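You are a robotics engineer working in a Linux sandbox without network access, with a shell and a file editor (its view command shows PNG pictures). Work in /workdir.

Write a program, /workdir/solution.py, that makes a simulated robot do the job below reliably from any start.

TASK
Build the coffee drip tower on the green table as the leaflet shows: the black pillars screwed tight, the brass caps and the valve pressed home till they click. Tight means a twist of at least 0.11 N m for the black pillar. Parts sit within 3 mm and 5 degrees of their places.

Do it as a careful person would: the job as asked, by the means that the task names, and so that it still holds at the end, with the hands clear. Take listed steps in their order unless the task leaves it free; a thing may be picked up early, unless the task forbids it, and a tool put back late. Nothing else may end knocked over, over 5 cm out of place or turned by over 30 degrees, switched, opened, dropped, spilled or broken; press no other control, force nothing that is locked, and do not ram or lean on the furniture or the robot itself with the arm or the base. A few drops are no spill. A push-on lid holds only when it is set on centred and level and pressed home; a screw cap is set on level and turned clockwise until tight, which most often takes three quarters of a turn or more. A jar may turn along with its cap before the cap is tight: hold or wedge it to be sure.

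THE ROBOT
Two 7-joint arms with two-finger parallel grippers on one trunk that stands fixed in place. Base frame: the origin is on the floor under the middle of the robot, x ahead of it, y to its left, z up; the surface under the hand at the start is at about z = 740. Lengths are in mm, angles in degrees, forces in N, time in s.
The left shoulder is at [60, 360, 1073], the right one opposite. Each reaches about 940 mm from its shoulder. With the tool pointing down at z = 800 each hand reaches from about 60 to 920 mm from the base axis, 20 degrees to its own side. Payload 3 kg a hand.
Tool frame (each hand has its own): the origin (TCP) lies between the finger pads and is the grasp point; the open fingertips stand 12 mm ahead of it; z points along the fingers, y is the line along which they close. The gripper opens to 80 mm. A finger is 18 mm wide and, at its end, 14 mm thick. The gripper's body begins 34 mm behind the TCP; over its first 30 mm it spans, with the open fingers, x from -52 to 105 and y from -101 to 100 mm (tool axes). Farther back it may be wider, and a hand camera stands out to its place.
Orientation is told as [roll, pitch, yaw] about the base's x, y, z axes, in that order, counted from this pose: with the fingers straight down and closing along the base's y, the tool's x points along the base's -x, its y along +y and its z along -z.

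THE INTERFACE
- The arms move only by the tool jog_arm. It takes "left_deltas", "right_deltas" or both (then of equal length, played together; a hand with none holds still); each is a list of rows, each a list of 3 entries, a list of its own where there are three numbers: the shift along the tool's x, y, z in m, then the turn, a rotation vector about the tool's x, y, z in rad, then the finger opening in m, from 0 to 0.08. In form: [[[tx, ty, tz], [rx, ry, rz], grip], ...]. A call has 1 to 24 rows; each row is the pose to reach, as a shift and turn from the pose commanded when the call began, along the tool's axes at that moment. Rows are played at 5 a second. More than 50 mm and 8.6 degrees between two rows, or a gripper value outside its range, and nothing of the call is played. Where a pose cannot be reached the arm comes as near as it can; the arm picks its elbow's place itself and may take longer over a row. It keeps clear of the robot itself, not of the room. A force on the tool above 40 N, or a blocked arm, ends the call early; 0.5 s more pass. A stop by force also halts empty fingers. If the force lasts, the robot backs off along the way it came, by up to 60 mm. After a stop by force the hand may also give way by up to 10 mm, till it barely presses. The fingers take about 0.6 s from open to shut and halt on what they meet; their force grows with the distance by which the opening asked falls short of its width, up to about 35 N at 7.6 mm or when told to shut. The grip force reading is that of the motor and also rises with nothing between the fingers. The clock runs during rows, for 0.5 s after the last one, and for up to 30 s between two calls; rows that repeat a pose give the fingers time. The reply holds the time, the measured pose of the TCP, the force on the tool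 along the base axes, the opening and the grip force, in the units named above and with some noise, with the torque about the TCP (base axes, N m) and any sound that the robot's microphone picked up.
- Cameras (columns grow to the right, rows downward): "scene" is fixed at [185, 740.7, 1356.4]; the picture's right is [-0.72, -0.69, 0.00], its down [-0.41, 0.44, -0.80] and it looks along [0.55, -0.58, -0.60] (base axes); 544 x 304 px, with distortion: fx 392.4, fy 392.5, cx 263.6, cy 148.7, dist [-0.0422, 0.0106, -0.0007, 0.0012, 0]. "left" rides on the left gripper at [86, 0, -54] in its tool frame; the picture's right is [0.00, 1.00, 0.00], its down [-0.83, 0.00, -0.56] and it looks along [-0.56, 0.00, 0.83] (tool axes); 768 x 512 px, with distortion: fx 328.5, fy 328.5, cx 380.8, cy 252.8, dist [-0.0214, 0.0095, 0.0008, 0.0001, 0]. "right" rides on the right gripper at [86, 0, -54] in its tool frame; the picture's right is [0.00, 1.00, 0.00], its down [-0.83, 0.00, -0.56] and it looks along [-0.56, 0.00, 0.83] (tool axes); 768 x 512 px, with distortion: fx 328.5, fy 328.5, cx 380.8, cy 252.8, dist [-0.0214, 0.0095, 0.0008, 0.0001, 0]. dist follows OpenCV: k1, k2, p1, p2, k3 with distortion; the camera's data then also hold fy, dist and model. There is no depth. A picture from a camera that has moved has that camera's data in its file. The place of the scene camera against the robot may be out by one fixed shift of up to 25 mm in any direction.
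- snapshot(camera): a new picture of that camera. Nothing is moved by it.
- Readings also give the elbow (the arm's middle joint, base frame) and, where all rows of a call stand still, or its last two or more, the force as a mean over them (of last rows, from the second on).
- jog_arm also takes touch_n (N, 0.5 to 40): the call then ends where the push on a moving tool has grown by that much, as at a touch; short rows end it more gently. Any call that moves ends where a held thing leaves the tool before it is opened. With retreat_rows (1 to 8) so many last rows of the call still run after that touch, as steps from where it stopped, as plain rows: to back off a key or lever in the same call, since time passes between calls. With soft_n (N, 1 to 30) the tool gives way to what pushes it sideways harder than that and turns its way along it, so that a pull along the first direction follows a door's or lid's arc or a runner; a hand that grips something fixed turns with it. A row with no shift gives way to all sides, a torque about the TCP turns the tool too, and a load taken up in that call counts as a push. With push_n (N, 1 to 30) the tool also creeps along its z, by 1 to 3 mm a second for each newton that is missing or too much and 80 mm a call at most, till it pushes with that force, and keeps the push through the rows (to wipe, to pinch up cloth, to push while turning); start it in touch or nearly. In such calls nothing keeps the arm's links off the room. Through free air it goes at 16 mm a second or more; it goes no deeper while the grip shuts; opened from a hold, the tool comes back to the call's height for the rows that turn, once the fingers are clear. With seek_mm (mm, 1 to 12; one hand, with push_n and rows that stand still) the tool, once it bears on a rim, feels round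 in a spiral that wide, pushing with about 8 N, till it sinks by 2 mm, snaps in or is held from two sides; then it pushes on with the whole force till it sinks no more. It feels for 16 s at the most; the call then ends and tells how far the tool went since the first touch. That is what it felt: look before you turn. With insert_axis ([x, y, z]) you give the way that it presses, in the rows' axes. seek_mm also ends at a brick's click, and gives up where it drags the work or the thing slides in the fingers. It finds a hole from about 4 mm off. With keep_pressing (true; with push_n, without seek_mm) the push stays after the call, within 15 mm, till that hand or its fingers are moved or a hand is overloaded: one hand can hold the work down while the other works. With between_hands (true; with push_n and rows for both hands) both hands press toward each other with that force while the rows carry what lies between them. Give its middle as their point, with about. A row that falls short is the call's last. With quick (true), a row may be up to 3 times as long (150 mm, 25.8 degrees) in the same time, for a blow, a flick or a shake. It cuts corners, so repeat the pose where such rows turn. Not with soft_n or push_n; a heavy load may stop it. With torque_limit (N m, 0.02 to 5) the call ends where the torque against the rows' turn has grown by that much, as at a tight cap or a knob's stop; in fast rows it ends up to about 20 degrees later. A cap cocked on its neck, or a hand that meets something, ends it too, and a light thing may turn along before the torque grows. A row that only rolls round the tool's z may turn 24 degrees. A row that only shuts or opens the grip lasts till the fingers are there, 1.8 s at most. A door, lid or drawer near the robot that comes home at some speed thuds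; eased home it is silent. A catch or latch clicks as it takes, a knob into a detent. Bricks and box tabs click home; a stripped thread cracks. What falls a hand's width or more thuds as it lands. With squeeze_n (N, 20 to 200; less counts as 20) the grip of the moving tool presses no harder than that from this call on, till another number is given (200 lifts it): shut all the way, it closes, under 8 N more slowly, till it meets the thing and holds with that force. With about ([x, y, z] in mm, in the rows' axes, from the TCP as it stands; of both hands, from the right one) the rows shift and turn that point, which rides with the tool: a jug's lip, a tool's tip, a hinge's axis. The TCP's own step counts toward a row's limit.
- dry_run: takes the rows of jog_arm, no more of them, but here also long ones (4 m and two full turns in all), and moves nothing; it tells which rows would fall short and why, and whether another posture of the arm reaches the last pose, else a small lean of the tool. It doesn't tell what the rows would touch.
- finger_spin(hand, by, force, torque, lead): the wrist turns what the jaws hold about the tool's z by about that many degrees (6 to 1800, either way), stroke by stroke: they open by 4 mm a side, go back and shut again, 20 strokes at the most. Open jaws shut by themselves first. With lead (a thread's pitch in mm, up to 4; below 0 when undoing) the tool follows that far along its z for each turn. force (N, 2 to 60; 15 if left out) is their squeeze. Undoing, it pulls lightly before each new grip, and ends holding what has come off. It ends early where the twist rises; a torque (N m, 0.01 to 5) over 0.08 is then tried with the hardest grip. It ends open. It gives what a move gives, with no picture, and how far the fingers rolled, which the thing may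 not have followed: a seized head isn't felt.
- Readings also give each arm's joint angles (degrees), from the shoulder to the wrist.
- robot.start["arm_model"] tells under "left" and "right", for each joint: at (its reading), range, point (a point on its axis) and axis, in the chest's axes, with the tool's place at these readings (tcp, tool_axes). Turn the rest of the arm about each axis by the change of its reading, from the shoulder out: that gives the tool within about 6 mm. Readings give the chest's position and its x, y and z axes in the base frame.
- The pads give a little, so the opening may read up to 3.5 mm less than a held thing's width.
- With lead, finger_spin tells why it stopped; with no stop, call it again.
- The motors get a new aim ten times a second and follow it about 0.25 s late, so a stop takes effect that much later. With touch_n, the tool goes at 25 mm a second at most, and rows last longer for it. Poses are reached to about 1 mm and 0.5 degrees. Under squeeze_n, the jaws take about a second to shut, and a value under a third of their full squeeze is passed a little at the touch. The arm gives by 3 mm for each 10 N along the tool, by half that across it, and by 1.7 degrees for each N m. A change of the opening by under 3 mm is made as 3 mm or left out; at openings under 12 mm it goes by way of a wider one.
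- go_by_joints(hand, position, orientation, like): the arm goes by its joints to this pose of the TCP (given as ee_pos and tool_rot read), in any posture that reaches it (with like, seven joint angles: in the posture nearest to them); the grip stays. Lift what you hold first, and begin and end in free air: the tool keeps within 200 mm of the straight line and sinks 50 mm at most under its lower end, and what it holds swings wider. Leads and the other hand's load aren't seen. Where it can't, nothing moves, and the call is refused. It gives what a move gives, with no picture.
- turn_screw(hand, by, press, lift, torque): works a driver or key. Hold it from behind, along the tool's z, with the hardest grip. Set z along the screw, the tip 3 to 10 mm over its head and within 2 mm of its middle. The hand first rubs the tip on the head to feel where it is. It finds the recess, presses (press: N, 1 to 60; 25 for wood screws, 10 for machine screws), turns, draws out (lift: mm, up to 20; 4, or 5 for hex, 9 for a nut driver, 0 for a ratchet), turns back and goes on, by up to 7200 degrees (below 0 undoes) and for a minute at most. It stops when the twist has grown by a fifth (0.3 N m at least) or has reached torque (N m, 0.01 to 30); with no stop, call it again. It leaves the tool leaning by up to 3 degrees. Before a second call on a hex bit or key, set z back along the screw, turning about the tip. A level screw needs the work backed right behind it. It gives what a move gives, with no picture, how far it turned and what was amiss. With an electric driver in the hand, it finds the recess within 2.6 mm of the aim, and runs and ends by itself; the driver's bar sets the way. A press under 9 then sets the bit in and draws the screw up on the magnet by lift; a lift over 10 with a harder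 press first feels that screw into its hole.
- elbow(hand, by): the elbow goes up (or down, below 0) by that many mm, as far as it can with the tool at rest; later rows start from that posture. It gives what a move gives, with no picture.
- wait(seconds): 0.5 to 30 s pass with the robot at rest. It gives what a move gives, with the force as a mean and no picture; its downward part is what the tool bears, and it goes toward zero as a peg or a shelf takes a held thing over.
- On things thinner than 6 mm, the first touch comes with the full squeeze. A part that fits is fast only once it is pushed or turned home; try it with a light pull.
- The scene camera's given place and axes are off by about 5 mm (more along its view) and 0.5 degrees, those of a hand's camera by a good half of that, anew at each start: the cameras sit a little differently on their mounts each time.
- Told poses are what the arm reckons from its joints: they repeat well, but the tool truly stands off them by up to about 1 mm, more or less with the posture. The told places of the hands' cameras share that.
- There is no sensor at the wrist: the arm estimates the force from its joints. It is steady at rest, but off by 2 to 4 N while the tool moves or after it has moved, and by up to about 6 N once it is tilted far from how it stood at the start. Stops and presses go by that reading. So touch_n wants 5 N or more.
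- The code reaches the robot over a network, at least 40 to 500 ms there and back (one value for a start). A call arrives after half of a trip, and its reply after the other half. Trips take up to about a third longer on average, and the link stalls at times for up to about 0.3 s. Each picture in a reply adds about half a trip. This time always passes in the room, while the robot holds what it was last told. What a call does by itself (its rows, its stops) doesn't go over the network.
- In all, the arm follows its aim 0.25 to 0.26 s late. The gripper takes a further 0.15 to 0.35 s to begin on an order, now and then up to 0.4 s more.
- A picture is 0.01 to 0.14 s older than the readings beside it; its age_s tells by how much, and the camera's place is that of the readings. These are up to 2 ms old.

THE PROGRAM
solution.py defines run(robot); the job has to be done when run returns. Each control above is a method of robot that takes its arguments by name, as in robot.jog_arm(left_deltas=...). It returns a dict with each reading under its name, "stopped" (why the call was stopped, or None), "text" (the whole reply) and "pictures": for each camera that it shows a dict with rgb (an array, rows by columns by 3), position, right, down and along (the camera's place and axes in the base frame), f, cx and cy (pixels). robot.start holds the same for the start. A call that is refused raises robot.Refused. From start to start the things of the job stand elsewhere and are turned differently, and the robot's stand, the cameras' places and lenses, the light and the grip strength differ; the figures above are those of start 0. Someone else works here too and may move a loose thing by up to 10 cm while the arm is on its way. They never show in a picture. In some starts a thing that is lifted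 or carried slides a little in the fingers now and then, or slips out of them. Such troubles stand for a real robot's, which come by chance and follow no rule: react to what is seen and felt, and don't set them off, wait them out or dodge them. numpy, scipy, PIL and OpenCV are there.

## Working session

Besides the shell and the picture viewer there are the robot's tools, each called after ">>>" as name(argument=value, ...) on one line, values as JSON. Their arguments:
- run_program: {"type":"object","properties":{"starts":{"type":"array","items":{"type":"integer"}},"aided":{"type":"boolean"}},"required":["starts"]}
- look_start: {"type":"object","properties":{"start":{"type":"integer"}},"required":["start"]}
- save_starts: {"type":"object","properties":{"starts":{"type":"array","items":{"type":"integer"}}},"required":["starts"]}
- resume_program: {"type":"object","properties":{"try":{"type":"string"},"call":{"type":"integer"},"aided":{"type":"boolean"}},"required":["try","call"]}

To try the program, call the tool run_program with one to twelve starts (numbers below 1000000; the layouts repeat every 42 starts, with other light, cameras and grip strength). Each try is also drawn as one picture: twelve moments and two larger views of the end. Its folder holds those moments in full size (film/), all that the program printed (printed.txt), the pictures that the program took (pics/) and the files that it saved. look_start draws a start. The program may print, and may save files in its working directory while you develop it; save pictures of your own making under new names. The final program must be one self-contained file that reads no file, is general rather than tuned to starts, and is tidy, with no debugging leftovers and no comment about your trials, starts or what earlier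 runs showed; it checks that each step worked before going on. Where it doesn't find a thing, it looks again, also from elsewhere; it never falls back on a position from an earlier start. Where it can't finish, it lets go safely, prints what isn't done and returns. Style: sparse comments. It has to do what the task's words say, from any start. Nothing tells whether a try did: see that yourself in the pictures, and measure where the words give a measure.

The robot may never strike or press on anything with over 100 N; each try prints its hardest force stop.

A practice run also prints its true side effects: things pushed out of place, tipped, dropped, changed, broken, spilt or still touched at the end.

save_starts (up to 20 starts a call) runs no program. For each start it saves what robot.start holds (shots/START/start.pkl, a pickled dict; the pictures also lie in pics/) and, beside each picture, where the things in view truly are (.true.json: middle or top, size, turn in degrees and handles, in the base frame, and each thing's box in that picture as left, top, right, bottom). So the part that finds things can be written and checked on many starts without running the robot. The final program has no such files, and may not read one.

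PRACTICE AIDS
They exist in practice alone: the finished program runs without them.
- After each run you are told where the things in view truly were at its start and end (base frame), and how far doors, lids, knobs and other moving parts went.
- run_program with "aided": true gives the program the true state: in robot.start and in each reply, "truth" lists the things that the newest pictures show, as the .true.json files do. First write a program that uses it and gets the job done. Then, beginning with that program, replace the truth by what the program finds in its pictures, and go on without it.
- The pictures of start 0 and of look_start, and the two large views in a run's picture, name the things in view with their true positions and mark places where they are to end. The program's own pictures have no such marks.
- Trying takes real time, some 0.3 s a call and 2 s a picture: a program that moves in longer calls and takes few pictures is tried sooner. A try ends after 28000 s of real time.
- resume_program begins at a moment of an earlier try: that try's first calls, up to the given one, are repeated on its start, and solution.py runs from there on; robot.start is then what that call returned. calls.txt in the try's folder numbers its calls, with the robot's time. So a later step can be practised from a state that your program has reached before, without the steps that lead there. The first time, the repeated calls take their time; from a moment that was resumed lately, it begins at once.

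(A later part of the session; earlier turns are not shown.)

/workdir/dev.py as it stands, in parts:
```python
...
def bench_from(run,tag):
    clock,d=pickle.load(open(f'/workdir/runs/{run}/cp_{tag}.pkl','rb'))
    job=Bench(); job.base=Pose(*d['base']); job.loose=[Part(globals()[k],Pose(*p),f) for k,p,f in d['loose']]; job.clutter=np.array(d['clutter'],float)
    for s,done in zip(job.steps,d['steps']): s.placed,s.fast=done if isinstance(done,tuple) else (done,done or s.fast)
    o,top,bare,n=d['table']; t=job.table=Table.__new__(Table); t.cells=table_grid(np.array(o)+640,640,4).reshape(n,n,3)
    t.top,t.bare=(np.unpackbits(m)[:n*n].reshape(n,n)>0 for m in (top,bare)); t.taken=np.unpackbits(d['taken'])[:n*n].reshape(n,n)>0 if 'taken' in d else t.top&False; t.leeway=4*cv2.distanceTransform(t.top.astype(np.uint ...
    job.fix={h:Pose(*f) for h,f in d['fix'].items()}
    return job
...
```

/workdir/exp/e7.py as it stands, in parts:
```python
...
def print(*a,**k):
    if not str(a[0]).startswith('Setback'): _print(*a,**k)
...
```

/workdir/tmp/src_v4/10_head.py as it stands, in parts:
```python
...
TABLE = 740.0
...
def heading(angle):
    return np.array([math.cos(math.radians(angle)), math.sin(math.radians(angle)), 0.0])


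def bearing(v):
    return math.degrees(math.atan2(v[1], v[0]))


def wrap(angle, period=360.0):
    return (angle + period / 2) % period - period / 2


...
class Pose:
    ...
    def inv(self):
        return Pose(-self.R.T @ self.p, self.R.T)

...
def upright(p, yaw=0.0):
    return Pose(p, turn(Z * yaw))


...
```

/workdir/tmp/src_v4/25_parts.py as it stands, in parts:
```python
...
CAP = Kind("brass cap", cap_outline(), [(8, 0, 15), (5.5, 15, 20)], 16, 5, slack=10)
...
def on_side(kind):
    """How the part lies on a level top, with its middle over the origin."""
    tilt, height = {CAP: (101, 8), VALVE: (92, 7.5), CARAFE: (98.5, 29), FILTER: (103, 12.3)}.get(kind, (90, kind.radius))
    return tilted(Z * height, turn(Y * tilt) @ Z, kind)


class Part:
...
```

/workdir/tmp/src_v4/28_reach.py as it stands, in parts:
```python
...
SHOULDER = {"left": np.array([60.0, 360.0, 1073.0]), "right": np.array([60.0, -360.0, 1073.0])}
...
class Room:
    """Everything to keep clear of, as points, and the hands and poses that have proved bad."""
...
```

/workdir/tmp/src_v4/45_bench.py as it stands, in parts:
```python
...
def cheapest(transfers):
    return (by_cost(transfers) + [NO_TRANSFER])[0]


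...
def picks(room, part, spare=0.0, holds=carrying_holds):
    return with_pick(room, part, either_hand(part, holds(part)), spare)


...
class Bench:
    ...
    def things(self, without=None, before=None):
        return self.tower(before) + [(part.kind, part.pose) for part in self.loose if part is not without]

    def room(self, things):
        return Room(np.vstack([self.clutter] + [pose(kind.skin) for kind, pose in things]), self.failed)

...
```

>>> run_program(starts=[150,151,152,153,154,155,156,157,158,159,160,161])

```text
start 150: the program ran to its end; ended at 1498 s after 554 calls; force stops 0; side effects: none; picture: runs/064_start150/film.png
truly, at the start (base frame, mm): beech pillar middle [759.0, -103.0, 811.0], turned -92.0 degrees; beech pillar middle [757.0, -158.0, 811.0], turned -92.0 degrees; beech pillar middle [755.0, -213.0, 811.0], turned -92.0 degrees; walnut ring middle [506.0, 180.0, 745.0], turned 83.0 degrees; walnut ring middle [701.0, 240.0, 745.0], turned 135.0 degrees; amber carafe middle [628.0, 402.0, 774.0], turned 124.0 degrees; grounds glass middle [841.0, 214.0, 774.0], turned 29.0 degrees; blue drip tank middle [755.0, 387.0, 779.0], turned 45.0 degrees; stem filter middle [543.0, -3.0, 766.0], turned 138.0 degrees; drip spreader middle [921.0, -207.0, 748.0], turned 49.0 degrees; tank cover middle [820.0, 61.0, 748.0], turned 64.0 degrees; black pillar middle [689.0, -100.0, 814.0], turned -92.0 degrees; brass cap middle [532.0, -99.0, 748.0], turned 60.0 degrees; black pillar middle [687.0, -155.0, 814.0], turned -92.0 degrees; brass cap middle [574.0, -92.0, 748.0], turned -148.0 degrees; black pillar middle [685.0, -210.0, 814.0], turned -92.0 degrees
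truly, at the end (base frame, mm): beech pillar middle [657.0, 115.0, 932.0], turned -165.0 degrees; beech pillar middle [632.0, 18.0, 932.0], turned -120.0 degrees; beech pillar middle [729.0, 44.0, 932.0], turned -82.0 degrees; walnut ring middle [663.0, 48.0, 868.0], turned 135.0 degrees; walnut ring middle [663.0, 49.0, 978.0], turned 136.0 degrees; amber carafe middle [673.0, 60.0, 797.0], turned 94.0 degrees; grounds glass middle [673.0, 59.0, 889.0], turned 14.0 degrees; blue drip tank middle [674.0, 59.0, 1004.0], turned 30.0 degrees; stem filter middle [673.0, 59.0, 885.0], turned 152.0 degrees; drip spreader middle [673.0, 59.0, 924.0], turned 154.0 degrees; tank cover middle [673.0, 59.0, 1044.0], turned 49.0 degrees; black pillar middle [729.0, 44.0, 825.0], turned -74.0 degrees; brass cap middle [657.0, 115.0, 993.0], turned -172.0 degrees; black pillar middle [632.0, 18.0, 825.0], turned -59.0 degrees; brass cap middle [632.0, 18.0, 993.0], turned -43.0 degrees; black pillar middle [658.0, 115.0, 825.0], turned -148.0 degrees
Setback: the beech pillar slipped out.
Setback: the brass cap slipped out.
Setback: the brass cap is not where it was.
The drip tower is built.

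start 151: the program ran to its end; ended at 1276 s after 451 calls; force stops 0; side effects: none; picture: runs/064_start151/film.png
truly, at the start (base frame, mm): beech pillar middle [539.0, -192.0, 811.0], turned -70.0 degrees; beech pillar middle [558.0, -244.0, 811.0], turned -70.0 degrees; beech pillar middle [577.0, -296.0, 811.0], turned -70.0 degrees; walnut ring middle [417.0, 150.0, 745.0], turned 165.0 degrees; walnut ring middle [704.0, 195.0, 745.0], turned 83.0 degrees; amber carafe middle [427.0, 297.0, 774.0], turned -41.0 degrees; grounds glass middle [575.0, 230.0, 774.0], turned -68.0 degrees; blue drip tank middle [609.0, 348.0, 779.0], turned -93.0 degrees; stem filter middle [432.0, -56.0, 766.0], turned -33.0 degrees; drip spreader middle [721.0, -3.0, 748.0], turned 114.0 degrees; tank cover middle [734.0, -323.0, 748.0], turned 54.0 degrees; black pillar middle [474.0, -216.0, 814.0], turned -70.0 degrees; brass cap middle [775.0, -68.0, 748.0], turned 129.0 degrees; black pillar middle [492.0, -268.0, 814.0], turned -70.0 degrees; brass cap middle [797.0, -214.0, 748.0], turned 132.0 degrees; black pillar middle [511.0, -319.0, 814.0], turned -70.0 degrees
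truly, at the end (base frame, mm): beech pillar middle [633.0, -55.0, 932.0], turned -57.0 degrees; beech pillar middle [564.0, 18.0, 932.0], turned -73.0 degrees; beech pillar middle [536.0, -80.0, 932.0], turned -41.0 degrees; walnut ring middle [567.0, -49.0, 868.0], turned 135.0 degrees; walnut ring middle [574.0, -25.0, 978.0], turned 14.0 degrees; amber carafe middle [578.0, -39.0, 797.0], turned 34.0 degrees; grounds glass middle [577.0, -39.0, 889.0], turned -67.0 degrees; blue drip tank middle [578.0, -39.0, 1004.0], turned -109.0 degrees; stem filter middle [576.0, -40.0, 885.0], turned -46.0 degrees; drip spreader middle [577.0, -39.0, 924.0], turned 129.0 degrees; tank cover middle [577.0, -40.0, 1044.0], turned 68.0 degrees; black pillar middle [633.0, -54.0, 825.0], turned -75.0 degrees; brass cap middle [633.0, -55.0, 993.0], turned -63.0 degrees; black pillar middle [536.0, -79.0, 825.0], turned -59.0 degrees; brass cap middle [536.0, -80.0, 993.0], turned -32.0 degrees; black pillar middle [563.0, 18.0, 825.0], turned -149.0 degrees
Setback: the black pillar has moved.
Setback: the fingers missed the stem filter.
The drip tower is built.

start 152: the program ran to its end; ended at 1899 s after 600 calls; force stops 0; side effects: none; picture: runs/064_start152/film.png
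truly, at the start (base frame, mm): beech pillar middle [713.0, 20.0, 811.0], turned -88.0 degrees; beech pillar middle [715.0, -35.0, 811.0], turned -88.0 degrees; beech pillar middle [717.0, -90.0, 811.0], turned -88.0 degrees; walnut ring middle [542.0, 325.0, 745.0], turned 174.0 degrees; walnut ring middle [744.0, 369.0, 745.0], turned -88.0 degrees; amber carafe middle [453.0, 463.0, 774.0], turned 119.0 degrees; grounds glass middle [571.0, 506.0, 774.0], turned 112.0 degrees; blue drip tank middle [795.0, 501.0, 779.0], turned -60.0 degrees; stem filter middle [803.0, -43.0, 766.0], turned -14.0 degrees; drip spreader middle [895.0, 105.0, 748.0], turned 80.0 degrees; tank cover middle [790.0, 165.0, 748.0], turned -57.0 degrees; black pillar middle [643.0, 17.0, 814.0], turned -88.0 degrees; brass cap middle [840.0, 29.0, 748.0], turned 157.0 degrees; black pillar middle [645.0, -38.0, 814.0], turned -88.0 degrees; brass cap middle [523.0, -98.0, 748.0], turned -33.0 degrees; black pillar middle [647.0, -93.0, 814.0], turned -88.0 degrees
truly, at the end (base frame, mm): beech pillar middle [682.0, 149.0, 933.0], turned -56.0 degrees; beech pillar middle [609.0, 218.0, 933.0], turned -55.0 degrees; beech pillar middle [586.0, 120.0, 933.0], turned -40.0 degrees; walnut ring middle [616.0, 151.0, 978.0], turned 137.0 degrees; walnut ring middle [641.0, 159.0, 868.0], turned -103.0 degrees; amber carafe middle [626.0, 162.0, 797.0], turned 131.0 degrees; grounds glass middle [627.0, 162.0, 889.0], turned 84.0 degrees; blue drip tank middle [795.0, 501.0, 779.0], turned -60.0 degrees; stem filter middle [626.0, 162.0, 886.0], turned -116.0 degrees; drip spreader middle [627.0, 163.0, 925.0], turned -144.0 degrees; tank cover middle [401.0, -171.0, 748.0], turned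 -147.0 degrees; black pillar middle [609.0, 218.0, 825.0], turned -58.0 degrees; brass cap middle [867.0, -10.0, 748.0], turned -150.0 degrees; black pillar middle [586.0, 120.0, 825.0], turned -42.0 degrees; brass cap middle [609.0, 218.0, 994.0], turned 78.0 degrees; black pillar middle [682.0, 149.0, 825.0], turned 3.0 degrees
Setback: the brass cap slipped out.
Setback: the carafe is not where it was.
Setback: no way to take and place the brass cap.
Setback: no way to shift the brass cap.
Setback: no way to take and place the brass cap.
Setback: no way to shift the brass cap.
Setback: no way to take and place the brass cap.
Setback: no way to shift the brass cap.
Setback: no way to take and place the brass cap.
Setback: no way to shift the brass cap.
Setback: no way to take and place the brass cap.
Setback: no way to shift the brass cap.
Setback: no way to take and place the brass cap.
Setback: no way to shift the brass cap.
Setback: no way to take and place the brass cap.
Setback: no way to shift the brass cap.
Setback: no way to take and place the brass cap.
Setback: no way to shift the brass cap.
Setback: no way to take and place the brass cap.
Setback: no way to shift the brass cap.
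Setback: no way to take and place the brass cap.
Setback: no way to shift the brass cap.
Setback: no way to take and place the brass cap.
Stopped: gave up on the brass cap.
Not done: brass cap, drip tank, drip valve, tank cover

start 153: the program ran to its end; ended at 1441 s after 552 calls; force stops 0; side effects: none; picture: runs/064_start153/film.png
truly, at the start (base frame, mm): beech pillar middle [739.0, -134.0, 811.0], turned -87.0 degrees; beech pillar middle [742.0, -189.0, 811.0], turned -87.0 degrees; beech pillar middle [744.0, -244.0, 811.0], turned -87.0 degrees; walnut ring middle [598.0, 240.0, 745.0], turned -110.0 degrees; walnut ring middle [784.0, 252.0, 745.0], turned -86.0 degrees; amber carafe middle [596.0, 404.0, 774.0], turned -78.0 degrees; grounds glass middle [685.0, 418.0, 774.0], turned 91.0 degrees; blue drip tank middle [790.0, 387.0, 779.0], turned 30.0 degrees; stem filter middle [825.0, -73.0, 766.0], turned 124.0 degrees; drip spreader middle [820.0, 54.0, 748.0], turned 24.0 degrees; tank cover middle [506.0, 30.0, 748.0], turned 16.0 degrees; black pillar middle [669.0, -138.0, 814.0], turned -87.0 degrees; brass cap middle [703.0, -312.0, 760.0], turned -168.0 degrees; black pillar middle [672.0, -193.0, 814.0], turned -87.0 degrees; brass cap middle [524.0, -237.0, 748.0], turned -146.0 degrees; black pillar middle [674.0, -248.0, 814.0], turned -87.0 degrees
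truly, at the end (base frame, mm): beech pillar middle [640.0, 21.0, 932.0], turned -69.0 degrees; beech pillar middle [659.0, 119.0, 932.0], turned -114.0 degrees; beech pillar middle [735.0, 53.0, 932.0], turned -113.0 degrees; walnut ring middle [692.0, 61.0, 978.0], turned -101.0 degrees; walnut ring middle [693.0, 61.0, 868.0], turned -101.0 degrees; amber carafe middle [678.0, 64.0, 797.0], turned 166.0 degrees; grounds glass middle [678.0, 64.0, 889.0], turned 94.0 degrees; blue drip tank middle [678.0, 63.0, 1004.0], turned 19.0 degrees; stem filter middle [678.0, 64.0, 885.0], turned -114.0 degrees; drip spreader middle [677.0, 63.0, 924.0], turned 88.0 degrees; tank cover middle [678.0, 64.0, 1044.0], turned 2.0 degrees; black pillar middle [735.0, 53.0, 825.0], turned -71.0 degrees; brass cap middle [735.0, 53.0, 993.0], turned -112.0 degrees; black pillar middle [639.0, 21.0, 825.0], turned 124.0 degrees; brass cap middle [660.0, 119.0, 995.0], turned 48.0 degrees; black pillar middle [659.0, 119.0, 825.0], turned -146.0 degrees
Setback: the black pillar slipped out.
Setback: the brass cap slipped out.
Setback: the tank cover slipped out.
The drip tower is built.

start 154: the program ran to its end; ended at 1453 s after 511 calls; force stops 0; side effects: none; picture: runs/064_start154/film.png
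truly, at the start (base frame, mm): beech pillar middle [640.0, -171.0, 811.0], turned -88.0 degrees; beech pillar middle [642.0, -226.0, 811.0], turned -88.0 degrees; beech pillar middle [644.0, -281.0, 811.0], turned -88.0 degrees; walnut ring middle [538.0, 128.0, 745.0], turned -94.0 degrees; walnut ring middle [705.0, 130.0, 745.0], turned -96.0 degrees; amber carafe middle [446.0, 328.0, 774.0], turned -94.0 degrees; grounds glass middle [345.0, 82.0, 774.0], turned -108.0 degrees; blue drip tank middle [659.0, 269.0, 779.0], turned 178.0 degrees; stem filter middle [859.0, -263.0, 766.0], turned -122.0 degrees; drip spreader middle [398.0, -202.0, 748.0], turned 156.0 degrees; tank cover middle [744.0, -24.0, 748.0], turned 79.0 degrees; black pillar middle [570.0, -174.0, 814.0], turned -88.0 degrees; brass cap middle [530.0, -279.0, 760.0], turned -67.0 degrees; black pillar middle [572.0, -229.0, 814.0], turned -88.0 degrees; brass cap middle [640.0, -340.0, 760.0], turned 104.0 degrees; black pillar middle [574.0, -284.0, 814.0], turned -88.0 degrees
truly, at the end (base frame, mm): beech pillar middle [634.0, -48.0, 932.0], turned -126.0 degrees; beech pillar middle [556.0, 15.0, 932.0], turned -142.0 degrees; beech pillar middle [540.0, -84.0, 932.0], turned -53.0 degrees; walnut ring middle [591.0, -42.0, 978.0], turned -99.0 degrees; walnut ring middle [567.0, -50.0, 868.0], turned 141.0 degrees; amber carafe middle [577.0, -39.0, 797.0], turned -28.0 degrees; grounds glass middle [577.0, -40.0, 889.0], turned -114.0 degrees; blue drip tank middle [577.0, -40.0, 1004.0], turned 154.0 degrees; stem filter middle [576.0, -40.0, 885.0], turned -160.0 degrees; drip spreader middle [577.0, -39.0, 924.0], turned -169.0 degrees; tank cover middle [576.0, -39.0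, 1044.0], turned 95.0 degrees; black pillar middle [634.0, -48.0, 825.0], turned -65.0 degrees; brass cap middle [556.0, 15.0, 993.0], turned -34.0 degrees; black pillar middle [540.0, -83.0, 825.0], turned -53.0 degrees; brass cap middle [634.0, -48.0, 993.0], turned 68.0 degrees; black pillar middle [556.0, 16.0, 825.0], turned -143.0 degrees
Setback: the brass cap slipped out.
Setback: the brass cap slipped out.
The drip tower is built.

start 155: the program ran to its end; ended at 1904 s after 666 calls; force stops 0; side effects: none; picture: runs/064_start155/film.png
truly, at the start (base frame, mm): beech pillar middle [670.0, -29.0, 811.0], turned -95.0 degrees; beech pillar middle [666.0, -84.0, 811.0], turned -95.0 degrees; beech pillar middle [662.0, -139.0, 811.0], turned -95.0 degrees; walnut ring middle [432.0, 295.0, 745.0], turned -71.0 degrees; walnut ring middle [662.0, 311.0, 745.0], turned -154.0 degrees; amber carafe middle [463.0, 427.0, 774.0], turned -167.0 degrees; grounds glass middle [565.0, 479.0, 774.0], turned -78.0 degrees; blue drip tank middle [752.0, 444.0, 779.0], turned 97.0 degrees; stem filter middle [806.0, 82.0, 766.0], turned 99.0 degrees; drip spreader middle [743.0, 168.0, 748.0], turned 160.0 degrees; tank cover middle [790.0, -32.0, 748.0], turned -130.0 degrees; black pillar middle [600.0, -24.0, 814.0], turned -95.0 degrees; brass cap middle [757.0, -117.0, 748.0], turned 125.0 degrees; black pillar middle [596.0, -79.0, 814.0], turned -95.0 degrees; brass cap middle [422.0, 82.0, 748.0], turned -123.0 degrees; black pillar middle [592.0, -134.0, 814.0], turned -95.0 degrees
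truly, at the end (base frame, mm): beech pillar middle [632.0, 102.0, 932.0], turned -76.0 degrees; beech pillar middle [557.0, 169.0, 932.0], turned -48.0 degrees; beech pillar middle [536.0, 70.0, 932.0], turned -32.0 degrees; walnut ring middle [590.0, 111.0, 868.0], turned -103.0 degrees; walnut ring middle [565.0, 102.0, 978.0], turned 138.0 degrees; amber carafe middle [576.0, 114.0, 797.0], turned -164.0 degrees; grounds glass middle [576.0, 113.0, 889.0], turned -108.0 degrees; blue drip tank middle [575.0, 114.0, 1004.0], turned 85.0 degrees; stem filter middle [576.0, 113.0, 885.0], turned 171.0 degrees; drip spreader middle [576.0, 114.0, 924.0], turned 167.0 degrees; tank cover middle [575.0, 114.0, 1044.0], turned -126.0 degrees; black pillar middle [558.0, 169.0, 825.0], turned -56.0 degrees; brass cap middle [557.0, 169.0, 993.0], turned 89.0 degrees; black pillar middle [536.0, 71.0, 825.0], turned -41.0 degrees; brass cap middle [632.0, 102.0, 993.0], turned 55.0 degrees; black pillar middle [632.0, 102.0, 825.0], turned -116.0 degrees
Setback: the carafe is not where it was.
Setback: the stem filter slipped out.
Setback: the stem filter is not where it was.
Setback: no way to take and place the stem filter.
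Setback: no way to shift the stem filter.
Setback: the stem filter is not where it was.
Setback: no way to take and place the stem filter.
Setback: no way to shift the stem filter.
Setback: the fingers missed the stem filter.
Setback: the walnut ring slipped out.
Setback: the brass cap slipped out.
The drip tower is built.

start 156: the program ran to its end; ended at 1454 s after 553 calls; force stops 0; side effects: none; picture: runs/064_start156/film.png
truly, at the start (base frame, mm): beech pillar middle [750.0, -90.0, 811.0], turned -90.0 degrees; beech pillar middle [750.0, -145.0, 811.0], turned -90.0 degrees; beech pillar middle [750.0, -200.0, 811.0], turned -90.0 degrees; walnut ring middle [595.0, 258.0, 745.0], turned -99.0 degrees; walnut ring middle [760.0, 267.0, 745.0], turned -84.0 degrees; amber carafe middle [582.0, 385.0, 774.0], turned -98.0 degrees; grounds glass middle [478.0, 133.0, 774.0], turned 152.0 degrees; blue drip tank middle [696.0, 390.0, 779.0], turned -153.0 degrees; stem filter middle [896.0, -42.0, 766.0], turned 127.0 degrees; drip spreader middle [825.0, -166.0, 748.0], turned 7.0 degrees; tank cover middle [847.0, 74.0, 748.0], turned 38.0 degrees; black pillar middle [680.0, -90.0, 814.0], turned -90.0 degrees; brass cap middle [562.0, -133.0, 748.0], turned 120.0 degrees; black pillar middle [680.0, -145.0, 814.0], turned -90.0 degrees; brass cap middle [895.0, -131.0, 748.0], turned -100.0 degrees; black pillar middle [680.0, -200.0, 814.0], turned -90.0 degrees
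truly, at the end (base frame, mm): beech pillar middle [661.0, 116.0, 932.0], turned -131.0 degrees; beech pillar middle [640.0, 17.0, 932.0], turned -116.0 degrees; beech pillar middle [735.0, 48.0, 932.0], turned -58.0 degrees; walnut ring middle [693.0, 57.0, 978.0], turned -103.0 degrees; walnut ring middle [693.0, 57.0, 868.0], turned -102.0 degrees; amber carafe middle [679.0, 61.0, 797.0], turned -124.0 degrees; grounds glass middle [678.0, 60.0, 889.0], turned 154.0 degrees; blue drip tank middle [679.0, 61.0, 1004.0], turned -165.0 degrees; stem filter middle [678.0, 60.0, 885.0], turned -110.0 degrees; drip spreader middle [678.0, 60.0, 924.0], turned 55.0 degrees; tank cover middle [679.0, 61.0, 1044.0], turned -123.0 degrees; black pillar middle [735.0, 48.0, 825.0], turned -70.0 degrees; brass cap middle [661.0, 116.0, 993.0], turned 47.0 degrees; black pillar middle [639.0, 17.0, 825.0], turned -56.0 degrees; brass cap middle [640.0, 17.0, 993.0], turned -41.0 degrees; black pillar middle [660.0, 116.0, 825.0], turned -145.0 degrees
Setback: the brass cap is not seen in its place.
The drip tower is built.

start 157: the program ran to its end; ended at 1564 s after 527 calls; force stops 0; side effects: none; picture: runs/064_start157/film.png
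truly, at the start (base frame, mm): beech pillar middle [704.0, -223.0, 811.0], turned -85.0 degrees; beech pillar middle [709.0, -277.0, 811.0], turned -85.0 degrees; beech pillar middle [713.0, -332.0, 811.0], turned -85.0 degrees; walnut ring middle [554.0, 138.0, 745.0], turned 172.0 degrees; walnut ring middle [786.0, 139.0, 745.0], turned 86.0 degrees; amber carafe middle [390.0, 161.0, 774.0], turned -145.0 degrees; grounds glass middle [559.0, 279.0, 774.0], turned -95.0 degrees; blue drip tank middle [756.0, 276.0, 779.0], turned 70.0 degrees; stem filter middle [381.0, -114.0, 766.0], turned -99.0 degrees; drip spreader middle [875.0, -83.0, 748.0], turned -85.0 degrees; tank cover middle [763.0, -131.0, 748.0], turned 106.0 degrees; black pillar middle [634.0, -229.0, 814.0], turned -85.0 degrees; brass cap middle [531.0, 76.0, 748.0], turned -120.0 degrees; black pillar middle [639.0, -283.0, 814.0], turned -85.0 degrees; brass cap middle [562.0, -379.0, 760.0], turned -9.0 degrees; black pillar middle [644.0, -338.0, 814.0], turned -85.0 degrees
truly, at the end (base frame, mm): beech pillar middle [683.0, -52.0, 932.0], turned -124.0 degrees; beech pillar middle [608.0, 14.0, 932.0], turned -141.0 degrees; beech pillar middle [589.0, -84.0, 932.0], turned -151.0 degrees; walnut ring middle [617.0, -52.0, 868.0], turned 139.0 degrees; walnut ring middle [617.0, -52.0, 978.0], turned 139.0 degrees; amber carafe middle [627.0, -41.0, 797.0], turned -155.0 degrees; grounds glass middle [627.0, -40.0, 889.0], turned -91.0 degrees; blue drip tank middle [626.0, -42.0, 1004.0], turned 28.0 degrees; stem filter middle [626.0, -39.0, 885.0], turned -80.0 degrees; drip spreader middle [628.0, -40.0, 924.0], turned 112.0 degrees; tank cover middle [626.0, -41.0, 1044.0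], turned -159.0 degrees; black pillar middle [608.0, 15.0, 825.0], turned -24.0 degrees; brass cap middle [608.0, 14.0, 993.0], turned 107.0 degrees; black pillar middle [588.0, -84.0, 825.0], turned -55.0 degrees; brass cap middle [683.0, -52.0, 993.0], turned -40.0 degrees; black pillar middle [683.0, -51.0, 825.0], turned -129.0 degrees
Setback: the drip spreader is not where it was.
Setback: the beech pillar slipped out.
The drip tower is built.

start 158: the program ran to its end; ended at 1406 s after 475 calls; force stops 0; side effects: none; picture: runs/064_start158/film.png
truly, at the start (base frame, mm): beech pillar middle [666.0, 16.0, 811.0], turned -82.0 degrees; beech pillar middle [674.0, -39.0, 811.0], turned -82.0 degrees; beech pillar middle [681.0, -93.0, 811.0], turned -82.0 degrees; walnut ring middle [476.0, 327.0, 745.0], turned 175.0 degrees; walnut ring middle [632.0, 343.0, 745.0], turned -85.0 degrees; amber carafe middle [340.0, 429.0, 774.0], turned 88.0 degrees; grounds glass middle [510.0, 530.0, 774.0], turned -20.0 degrees; blue drip tank middle [703.0, 476.0, 779.0], turned 180.0 degrees; stem filter middle [787.0, 36.0, 766.0], turned 12.0 degrees; drip spreader middle [861.0, 109.0, 748.0], turned 158.0 degrees; tank cover middle [728.0, 192.0, 748.0], turned -117.0 degrees; black pillar middle [597.0, 6.0, 814.0], turned -82.0 degrees; brass cap middle [426.0, 306.0, 748.0], turned -48.0 degrees; black pillar middle [605.0, -48.0, 814.0], turned -82.0 degrees; brass cap middle [624.0, -215.0, 748.0], turned 114.0 degrees; black pillar middle [612.0, -103.0, 814.0], turned -82.0 degrees
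truly, at the end (base frame, mm): beech pillar middle [635.0, 145.0, 932.0], turned -113.0 degrees; beech pillar middle [566.0, 219.0, 932.0], turned -55.0 degrees; beech pillar middle [537.0, 122.0, 932.0], turned -39.0 degrees; walnut ring middle [568.0, 151.0, 868.0], turned 133.0 degrees; walnut ring middle [568.0, 152.0, 978.0], turned 132.0 degrees; amber carafe middle [579.0, 162.0, 797.0], turned -3.0 degrees; grounds glass middle [580.0, 161.0, 889.0], turned -53.0 degrees; blue drip tank middle [579.0, 161.0, 1004.0], turned 163.0 degrees; stem filter middle [579.0, 161.0, 885.0], turned -5.0 degrees; drip spreader middle [580.0, 161.0, 924.0], turned 116.0 degrees; tank cover middle [580.0, 161.0, 1044.0], turned -167.0 degrees; black pillar middle [635.0, 145.0, 825.0], turned -60.0 degrees; brass cap middle [566.0, 219.0, 993.0], turned 136.0 degrees; black pillar middle [537.0, 123.0, 825.0], turned -46.0 degrees; brass cap middle [537.0, 122.0, 993.0], turned -31.0 degrees; black pillar middle [566.0, 219.0, 825.0], turned 0.0 degrees
Setback: the tank cover slipped out.
Setback: the drip spreader slipped out.
Setback: the brass cap slipped out.
The drip tower is built.

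start 159: the program ran to its end; ended at 1405 s after 506 calls; force stops 0; side effects: none; picture: runs/064_start159/film.png
truly, at the start (base frame, mm): beech pillar middle [638.0, -141.0, 811.0], turned -89.0 degrees; beech pillar middle [639.0, -196.0, 811.0], turned -89.0 degrees; beech pillar middle [640.0, -251.0, 811.0], turned -89.0 degrees; walnut ring middle [555.0, 176.0, 745.0], turned -80.0 degrees; walnut ring middle [714.0, 215.0, 745.0], turned -93.0 degrees; amber carafe middle [429.0, 131.0, 774.0], turned -106.0 degrees; grounds glass middle [538.0, 346.0, 774.0], turned 35.0 degrees; blue drip tank middle [423.0, 303.0, 779.0], turned 176.0 degrees; stem filter middle [309.0, -114.0, 766.0], turned 59.0 degrees; drip spreader middle [783.0, -40.0, 748.0], turned 172.0 degrees; tank cover middle [731.0, 44.0, 748.0], turned -79.0 degrees; black pillar middle [568.0, -142.0, 814.0], turned -89.0 degrees; brass cap middle [469.0, -152.0, 748.0], turned -96.0 degrees; black pillar middle [569.0, -197.0, 814.0], turned -89.0 degrees; brass cap middle [528.0, -175.0, 760.0], turned -61.0 degrees; black pillar middle [570.0, -252.0, 814.0], turned -89.0 degrees
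truly, at the end (base frame, mm): beech pillar middle [636.0, 6.0, 932.0], turned -126.0 degrees; beech pillar middle [556.0, 66.0, 932.0], turned -140.0 degrees; beech pillar middle [544.0, -34.0, 932.0], turned -43.0 degrees; walnut ring middle [593.0, 10.0, 978.0], turned -97.0 degrees; walnut ring middle [573.0, 26.0, 868.0], turned 23.0 degrees; amber carafe middle [579.0, 13.0, 797.0], turned -82.0 degrees; grounds glass middle [579.0, 13.0, 889.0], turned 33.0 degrees; blue drip tank middle [579.0, 13.0, 1004.0], turned 170.0 degrees; stem filter middle [579.0, 13.0, 885.0], turned 144.0 degrees; drip spreader middle [580.0, 13.0, 924.0], turned 150.0 degrees; tank cover middle [579.0, 13.0, 1044.0], turned -79.0 degrees; black pillar middle [636.0, 6.0, 825.0], turned -65.0 degrees; brass cap middle [544.0, -34.0, 993.0], turned -65.0 degrees; black pillar middle [544.0, -34.0, 825.0], turned -53.0 degrees; brass cap middle [636.0, 6.0, 993.0], turned -70.0 degrees; black pillar middle [555.0, 66.0, 825.0], turned -142.0 degrees
Setback: the stem filter slipped out.
Setback: the fingers missed the tank cover.
The drip tower is built.

start 160: the program ran to its end; ended at 1490 s after 535 calls; force stops 0; side effects: none; picture: runs/064_start160/film.png
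truly, at the start (base frame, mm): beech pillar middle [731.0, -201.0, 811.0], turned -101.0 degrees; beech pillar middle [720.0, -255.0, 811.0], turned -101.0 degrees; beech pillar middle [709.0, -309.0, 811.0], turned -101.0 degrees; walnut ring middle [412.0, 210.0, 745.0], turned 30.0 degrees; walnut ring middle [709.0, 193.0, 745.0], turned 4.0 degrees; amber carafe middle [436.0, 380.0, 774.0], turned -165.0 degrees; grounds glass middle [577.0, 243.0, 774.0], turned 164.0 degrees; blue drip tank middle [704.0, 342.0, 779.0], turned -49.0 degrees; stem filter middle [750.0, -51.0, 766.0], turned 177.0 degrees; drip spreader middle [869.0, -93.0, 748.0], turned 60.0 degrees; tank cover middle [711.0, 39.0, 748.0], turned -126.0 degrees; black pillar middle [662.0, -187.0, 814.0], turned -101.0 degrees; brass cap middle [794.0, -197.0, 748.0], turned -12.0 degrees; black pillar middle [651.0, -241.0, 814.0], turned -101.0 degrees; brass cap middle [547.0, 118.0, 748.0], turned -134.0 degrees; black pillar middle [641.0, -295.0, 814.0], turned -101.0 degrees
truly, at the end (base frame, mm): beech pillar middle [635.0, -2.0, 932.0], turned -128.0 degrees; beech pillar middle [559.0, 65.0, 932.0], turned -142.0 degrees; beech pillar middle [540.0, -34.0, 932.0], turned -53.0 degrees; walnut ring middle [574.0, 24.0, 868.0], turned 19.0 degrees; walnut ring middle [592.0, 7.0, 978.0], turned -101.0 degrees; amber carafe middle [578.0, 10.0, 797.0], turned -101.0 degrees; grounds glass middle [579.0, 9.0, 889.0], turned 168.0 degrees; blue drip tank middle [577.0, 10.0, 1004.0], turned -61.0 degrees; stem filter middle [578.0, 10.0, 885.0], turned 180.0 degrees; drip spreader middle [579.0, 9.0, 924.0], turned 139.0 degrees; tank cover middle [577.0, 11.0, 1044.0],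 turned -122.0 degrees; black pillar middle [559.0, 64.0, 825.0], turned 155.0 degrees; brass cap middle [559.0, 65.0, 993.0], turned 77.0 degrees; black pillar middle [539.0, -34.0, 825.0], turned -56.0 degrees; brass cap middle [635.0, -2.0, 993.0], turned -44.0 degrees; black pillar middle [635.0, -2.0, 825.0], turned -129.0 degrees
Setback: the brass cap does not go into its place.
Setback: the brass cap has moved.
The drip tower is built.

start 161: the program ran to its end; ended at 1315 s after 431 calls; force stops 0; side effects: none; picture: runs/064_start161/film.png
truly, at the start (base frame, mm): beech pillar middle [686.0, -122.0, 811.0], turned -87.0 degrees; beech pillar middle [688.0, -177.0, 811.0], turned -87.0 degrees; beech pillar middle [691.0, -232.0, 811.0], turned -87.0 degrees; walnut ring middle [544.0, 197.0, 745.0], turned -165.0 degrees; walnut ring middle [735.0, 199.0, 745.0], turned -67.0 degrees; amber carafe middle [493.0, 361.0, 774.0], turned 60.0 degrees; grounds glass middle [613.0, 335.0, 774.0], turned -62.0 degrees; blue drip tank middle [791.0, 357.0, 779.0], turned -91.0 degrees; stem filter middle [796.0, -194.0, 766.0], turned 71.0 degrees; drip spreader middle [873.0, -135.0, 748.0], turned -118.0 degrees; tank cover middle [772.0, 29.0, 748.0], turned 23.0 degrees; black pillar middle [616.0, -126.0, 814.0], turned -87.0 degrees; brass cap middle [536.0, -375.0, 748.0], turned 72.0 degrees; black pillar middle [618.0, -180.0, 814.0], turned -87.0 degrees; brass cap middle [756.0, -89.0, 748.0], turned 95.0 degrees; black pillar middle [621.0, -235.0, 814.0], turned -87.0 degrees
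truly, at the end (base frame, mm): beech pillar middle [609.0, 68.0, 932.0], turned -143.0 degrees; beech pillar middle [591.0, -30.0, 932.0], turned -54.0 degrees; walnut ring middle [643.0, 11.0, 868.0], turned -101.0 degrees; walnut ring middle [643.0, 10.0, 978.0], turned -101.0 degrees; amber carafe middle [629.0, 13.0, 797.0], turned 93.0 degrees; grounds glass middle [628.0, 13.0, 889.0], turned -73.0 degrees; blue drip tank middle [628.0, 13.0, 1004.0], turned -102.0 degrees; stem filter middle [628.0, 13.0, 885.0], turned 60.0 degrees; drip spreader middle [627.0, 14.0, 924.0], turned -99.0 degrees; tank cover middle [628.0, 14.0, 1044.0], turned 13.0 degrees; black pillar middle [686.0, 2.0, 825.0], turned -70.0 degrees; brass cap middle [609.0, 68.0, 993.0], turned 49.0 degrees; black pillar middle [591.0, -31.0, 825.0], turned -25.0 degrees; brass cap middle [685.0, 2.0, 993.0], turned 49.0 degrees; black pillar middle [610.0, 68.0, 825.0], turned -145.0 degrees; brass cap middle [591.0, -30.0, 993.0], turned -28.0 degrees
Setback: the tank cover is not where it was.
The drip tower is built.
```

```bash
cd /workdir; ls runs/064_start150/film | tr '\n' ' '; ls runs | grep -E "start(26|68|110)$"; python3 - <<'E'
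import cv2,numpy as np
im=cv2.imread('/workdir/runs/064_start152/film.png'); print(im.shape)
E
```

```text
00_0s.png 01_27s.png 02_83s.png 03_107s.png 04_201s.png 05_281s.png 06_504s.png 07_645s.png 08_800s.png 09_989s.png 10_1219s.png 11_1498s.png 041_start26
054_start110
(1000, 1280, 3)
```

View /workdir/runs/064_start152/film.png

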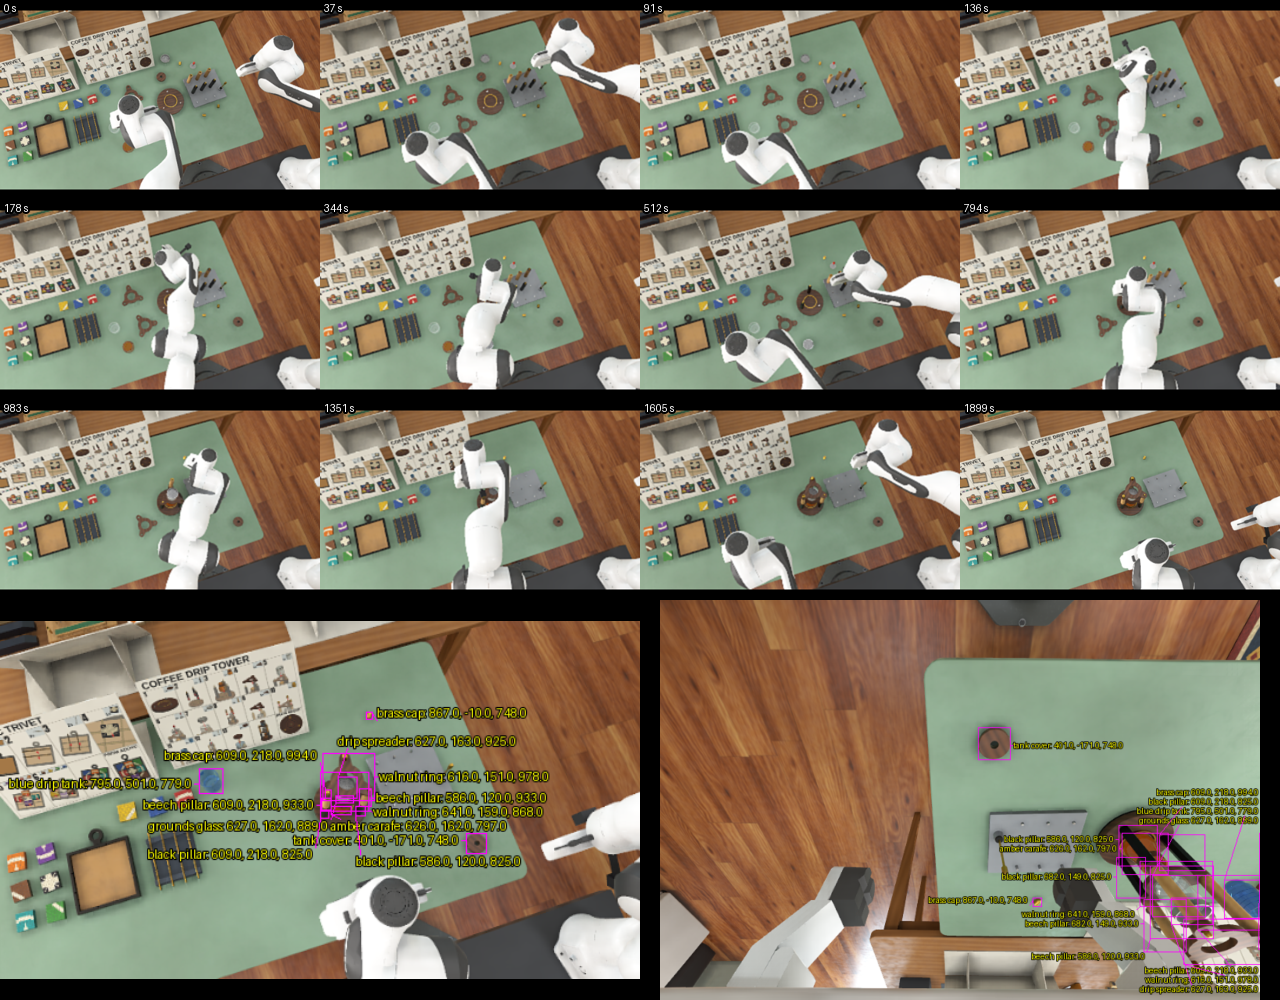

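```bash
cd /workdir; cat src/28_reach.py; grep -n "PLAN\|== check" runs/054_start110/log.txt | tail -24 | cut -c1-130
```

```text
# ---------------------------------------------------------------- reach and clearance

SHOULDER = {"left": np.array([60.0, 360.0, 1073.0]), "right": np.array([60.0, -360.0, 1073.0])}
PARK = {"left": Pose([430, 500, 1100], tool(0)), "right": Pose([430, -500, 1100], tool(0))}
UPPER_ARM, FOREARM, WRIST_OFFSET, HAND_LENGTH = 326.6, 392.8, 88.0, 207.0
FOREARM_KINK = math.atan2(82.5, 384)
STRAY = 22.0


def cross(a, b):
    return np.array([a[1] * b[2] - a[2] * b[1], a[2] * b[0] - a[0] * b[2], a[0] * b[1] - a[1] * b[0]])


def direction(v):
    return v / max(math.sqrt(v @ v), 1e-9)


class Posture:
    """The arm with its tool at pose and its elbow up, or swung aside by that angle."""

    def __init__(self, hand, pose, swing=0.0):
        shoulder, z = SHOULDER[hand], pose.axis
        self.hand, self.pose, self.knuckle = hand, pose, pose.p - HAND_LENGTH * z
        ahead = (self.knuckle - shoulder) * [1, 1, 0]
        forearm = direction(ahead) + 0.2 * Z
        # Close under the shoulder, with the tool upright, the wrist can bend the other way.
        self.tucked = z[2] < -0.998 and ahead @ ahead < 470 ** 2 and pose.p[2] < 900
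        for _ in range(5):
            out = direction(ahead if self.tucked else forearm - (forearm @ z) * z)
            self.wrist = self.knuckle - WRIST_OFFSET * out
            self.span = math.sqrt((self.wrist - shoulder) @ (self.wrist - shoulder))
            along = (self.wrist - shoulder) / self.span
            up = direction(Z - along[2] * along)
            up = up * math.cos(math.radians(swing)) + cross(along, up) * math.sin(math.radians(swing)) if swing else up
            foot = min((UPPER_ARM ** 2 - FOREARM ** 2 + self.span ** 2) / (2 * self.span), UPPER_ARM)
            self.crook = math.sqrt(max(UPPER_ARM ** 2 - foot ** 2, 0))
            self.elbow = shoulder + foot * along + self.crook * up
            bone, side = direction(self.wrist - self.elbow), cross(up, along)
            forearm = bone * math.cos(FOREARM_KINK) + cross(side, bone) * math.sin(FOREARM_KINK)
        self.forearm, self.hinge = forearm, direction(cross(out if self.tucked else forearm, z))
        self.bend = math.degrees(math.copysign(math.acos(max(-1, min(1, forearm @ z))), forearm @ out if self.tucked else 1))
        self.roll = math.degrees(math.acos(max(-1, min(1, self.hinge @ side))))
        spin = math.degrees(math.atan2(pose.R[:, 1] @ -out, pose.R[:, 0] @ -out))
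        self.spin = wrap(spin * -SIDE[hand] - 45) + 45
        offsets = (p - PARK[hand].p * [1, -1, 1] for p in (pose.p - 70 * z, self.knuckle))
        self.from_other_hand = min(math.hypot(x, y, min(up, 0)) for x, y, up in offsets)

    @property
    def excess(self):
        """Above 0 where it is beyond the arm's range."""
        span, bend = (222, -20) if self.tucked else (250, 14)
        return max(span - self.span, self.span - 716, bend - self.bend, self.bend - 160, self.roll - 115,
                   -108 - self.spin, self.spin - 197, 240 - self.from_other_hand)

    @property
    def strain(self):
        return (max(self.span - 670, 0) / 25) ** 2 + (max(30 - self.bend, 0) / 12) ** 2 + (self.roll / 70) ** 2 \
            + (self.spin / 110) ** 2 + (max(330 - self.span, 0) / 50) ** 2

    @property
    def links(self):
        """Capsules round the wrist and forearm: two ends and a radius."""
        z, wrist, middle = self.pose.axis, self.wrist, self.wrist - 250 * self.forearm
        left, right = wrist - 70 * self.hinge, wrist + 70 * self.hinge
        return ((self.pose.p - 145 * z, self.knuckle - 10 * z, 50), (self.knuckle, wrist, 50), (left, right, 54),
                (left, middle, 50), (right, middle, 50), (wrist, middle, 62), (middle, self.elbow, 75))


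def hand_boxes(gap):
    """The hand in its tool frame: lower and upper corners. The first four are the fingers."""
    h = gap / 2
    boxes = [((-9, h, -5), (9, h + 15, 12)), ((-9, -h - 15, -5), (9, -h, 12)),
             ((-10.5, h + 5, -34), (10.5, h + 26, -5)), ((-10.5, -h - 26, -34), (10.5, -h - 5, -5)),
             ((-19, -102, -100), (19, 102, -34)), ((-32, -50, -105), (32, 50, -75)), ((-52, -21, -82), (-28, 21, -41)),
             ((73, -16, -84), (109, 16, -45)), ((19, -6, -95), (73, 6, -66)), ((-80, -80, -160), (80, 80, -104))]
    return np.array(boxes, float)


CORNERS = np.array(list(itertools.product((0, 1), repeat=3)))


def heights(pose, boxes):
    """How far each box is above the table."""
    return (boxes[:, CORNERS, np.arange(3)] @ pose.R[2]).min(1) + pose.p[2] - TABLE


class Room:
    """Everything to keep clear of, as points, and the hands and poses that have proved bad."""

    def __init__(self, points, failed=()):
        self.points, self.failed = points, failed

    def gaps(self, pose, boxes):
        """The distance of each box from the nearest obstacle."""
        near = self.points - pose.p
        near = near[np.einsum("ij,ij->i", near, near) < 215 ** 2] @ pose.R
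        if not len(near):
            return np.full(len(boxes), 50.0)
        outside = np.maximum(np.maximum(boxes[:, None, 0] - near, near - boxes[:, None, 1]), 0)
        return np.sqrt(np.einsum("ijk,ijk->ij", outside, outside).min(1))

    def gap_round(self, kind, pose):
        """The distance of a part from the table and the nearest obstacle."""
        near = pose.inv()(self.points[np.abs(self.points - pose.p).max(1) < 170])[:, None]
        x, y, r, low, high = kind.solids.T
        beside, beyond = np.hypot(near[..., 0] - x, near[..., 1] - y) - r, np.maximum(low - near[..., 2], near[..., 2] - high)
        return np.hypot(np.maximum(beside, 0), np.maximum(beyond, 0)).min(initial=pose(kind.skin)[:, 2].min() - TABLE)

    def has_failed(self, hand, pose):
        return any(hand == name and dist(pose.p, bad.p) < 25 and twist(pose, bad) < 11 for name, bad in self.failed)

    def links_gap(self, posture):
        links = posture.links
        lowest = min(min(a[2], b[2]) - r for a, b, r in links)
        high, gap = self.points[self.points[:, 2] > lowest - 70], min(70.0, lowest - TABLE)
        for a, b, r in links if len(high) else ():
            share = np.clip((high - a) @ (b - a) / ((b - a) @ (b - a)), 0, 1)
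            off = high - a - share[:, None] * (b - a)
            gap = min(gap, math.sqrt(np.einsum("ij,ij->i", off, off).min()) - r)
        return gap

    def arm_gap(self, posture):
        """The least gap round the arm, whose elbow may stray to either side."""
        gap = self.links_gap(posture)
        return min([gap] + [self.links_gap(Posture(posture.hand, posture.pose, swing)) for swing in (-STRAY, STRAY) if gap < 60])


118:== checkpoint 13 clock 898.6 wall 1121
119:PLAN beech pillar left cost 2.3 pick [715.3 -36.5 811.1] -45/6 put -16/6 2.6s
127:== checkpoint 14 clock 931.2 wall 1159
128:PLAN beech pillar right cost 1.5 pick [717.3 -91.3 811.1] 0/-0 put 44/-0 1.5s
136:== checkpoint 15 clock 964.3 wall 1200
137:PLAN walnut ring left cost 2.3 pick [544.1 339.  745. ] -6/-10 put -46/-10 0.3s
145:== checkpoint 16 clock 1004.8 wall 1254
146:PLAN brass cap right cost 11.7 pick [400.  99. 748.] 60/-28 put 104/73 0.6s
157:== checkpoint 17 clock 1048.2 wall 1324
158:PLAN brass cap right cost 13.8 pick [495.8   0.4 748. ] 71/-10 stage [391.4 289.  749.9] -30/-10 17.4s
163:== checkpoint 18 clock 1095.0 wall 1383
164:PLAN brass cap left cost 10.7 pick [400.  284.1 748. ] -30/-34 put -121/67 0.6s
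175:== checkpoint 19 clock 1136.2 wall 1441
176:PLAN brass cap left cost 15.3 pick [522.8 -98.4 748. ] -32/-0 stage [420.  -15.9 749.9] 0/-0 7.7s
181:== checkpoint 20 clock 1173.0 wall 1477
182:PLAN brass cap right cost 11.2 pick [430.  -15.9 748. ] 0/-34 put 119/67 0.2s
192:== checkpoint 21 clock 1211.6 wall 1531
193:PLAN drip tank left cost 1.5 pick [795.6 500.3 779. ] 0/-0 put -16/-0 1.4s
201:== checkpoint 22 clock 1248.1 wall 1572
202:PLAN drip valve left cost 2.8 pick [ 614.3 -145.2  812.2] -45/-0 put -16/-0 1.5s
210:== checkpoint 23 clock 1281.6 wall 1627
215:== checkpoint 24 clock 1294.9 wall 1665
216:PLAN tank cover left cost 4.6 pick [ 400.  -171.   748.6] -60/-0 put -16/-0 1.4s
224:== checkpoint 25 clock 1333.8 wall 1708
```

```bash
cd /workdir; cat > tmp/t35.py <<'E'
exec(open('dev.py').read())
D=lambda g:'%.0f/%.0f'%(wrap(bearing(g.R[:,1])-90),np.degrees(np.arcsin(-g.R[2,0])))
job=bench_from('054_start110','20')
print([(p.kind.name,p.middle) for p in job.loose])
base=[p for p in job.loose if p.kind is not CAP]
empty=Room(np.array([[0,0,0.]]))
for d in (850,865,880,890,900,915):
    row=[]
    for yaw in (23,68,113,203):
        p=SHOULDER['right']+heading(23.5)*d
        part=Part(CAP,upright([p[0],p[1],TABLE],yaw)@on_side(CAP)); job.loose=base+[part]
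        a=cheapest(picks(empty,part)); b=cheapest(picks(job.room(job.things(part)),part))
        row.append('%s|%s'%tuple('%.0f %s'%(t.cost,D(t.start@t.hold.inv())) if t.part else '-' for t in (a,b)))
    print(d,row)
E
python3 tmp/t35.py; ls runs/064_start152/pics | tail -30 | grep png | tr '\n' ' '
```

```text
[('drip tank', array([795.62, 500.3 , 779.05])), ('drip valve', array([ 614.34, -145.25,  812.2 ])), ('tank cover', array([ 400.  , -171.01,  748.6 ])), ('brass cap', array([430.  , -15.93, 748.  ]))]
850 ['6 23/20|8 23/20', '9 38/20|11 38/20', '10 23/20|12 -172/-20', '6 23/20|8 23/20']
865 ['10 23/28|12 -157/-28', '13 38/28|14 -172/-28', '13 -172/-28|14 -172/-28', '9 -157/-28|11 -157/-28']
880 ['13 -157/-35|23 173/-42', '16 -157/-35|-', '17 -157/-35|-', '13 -157/-35|-']
890 ['-|-', '-|-', '-|-', '-|-']
900 ['-|-', '-|-', '-|-', '-|-']
915 ['-|-', '-|-', '-|-', '-|-']
613_left.png 615_left.png 617_left.png 621_right.png 623_right.png 625_right.png 627_right.png 631_left.png 633_left.png 635_left.png 637_left.png 640_right.png 642_right.png 644_right.png 646_right.png 
```

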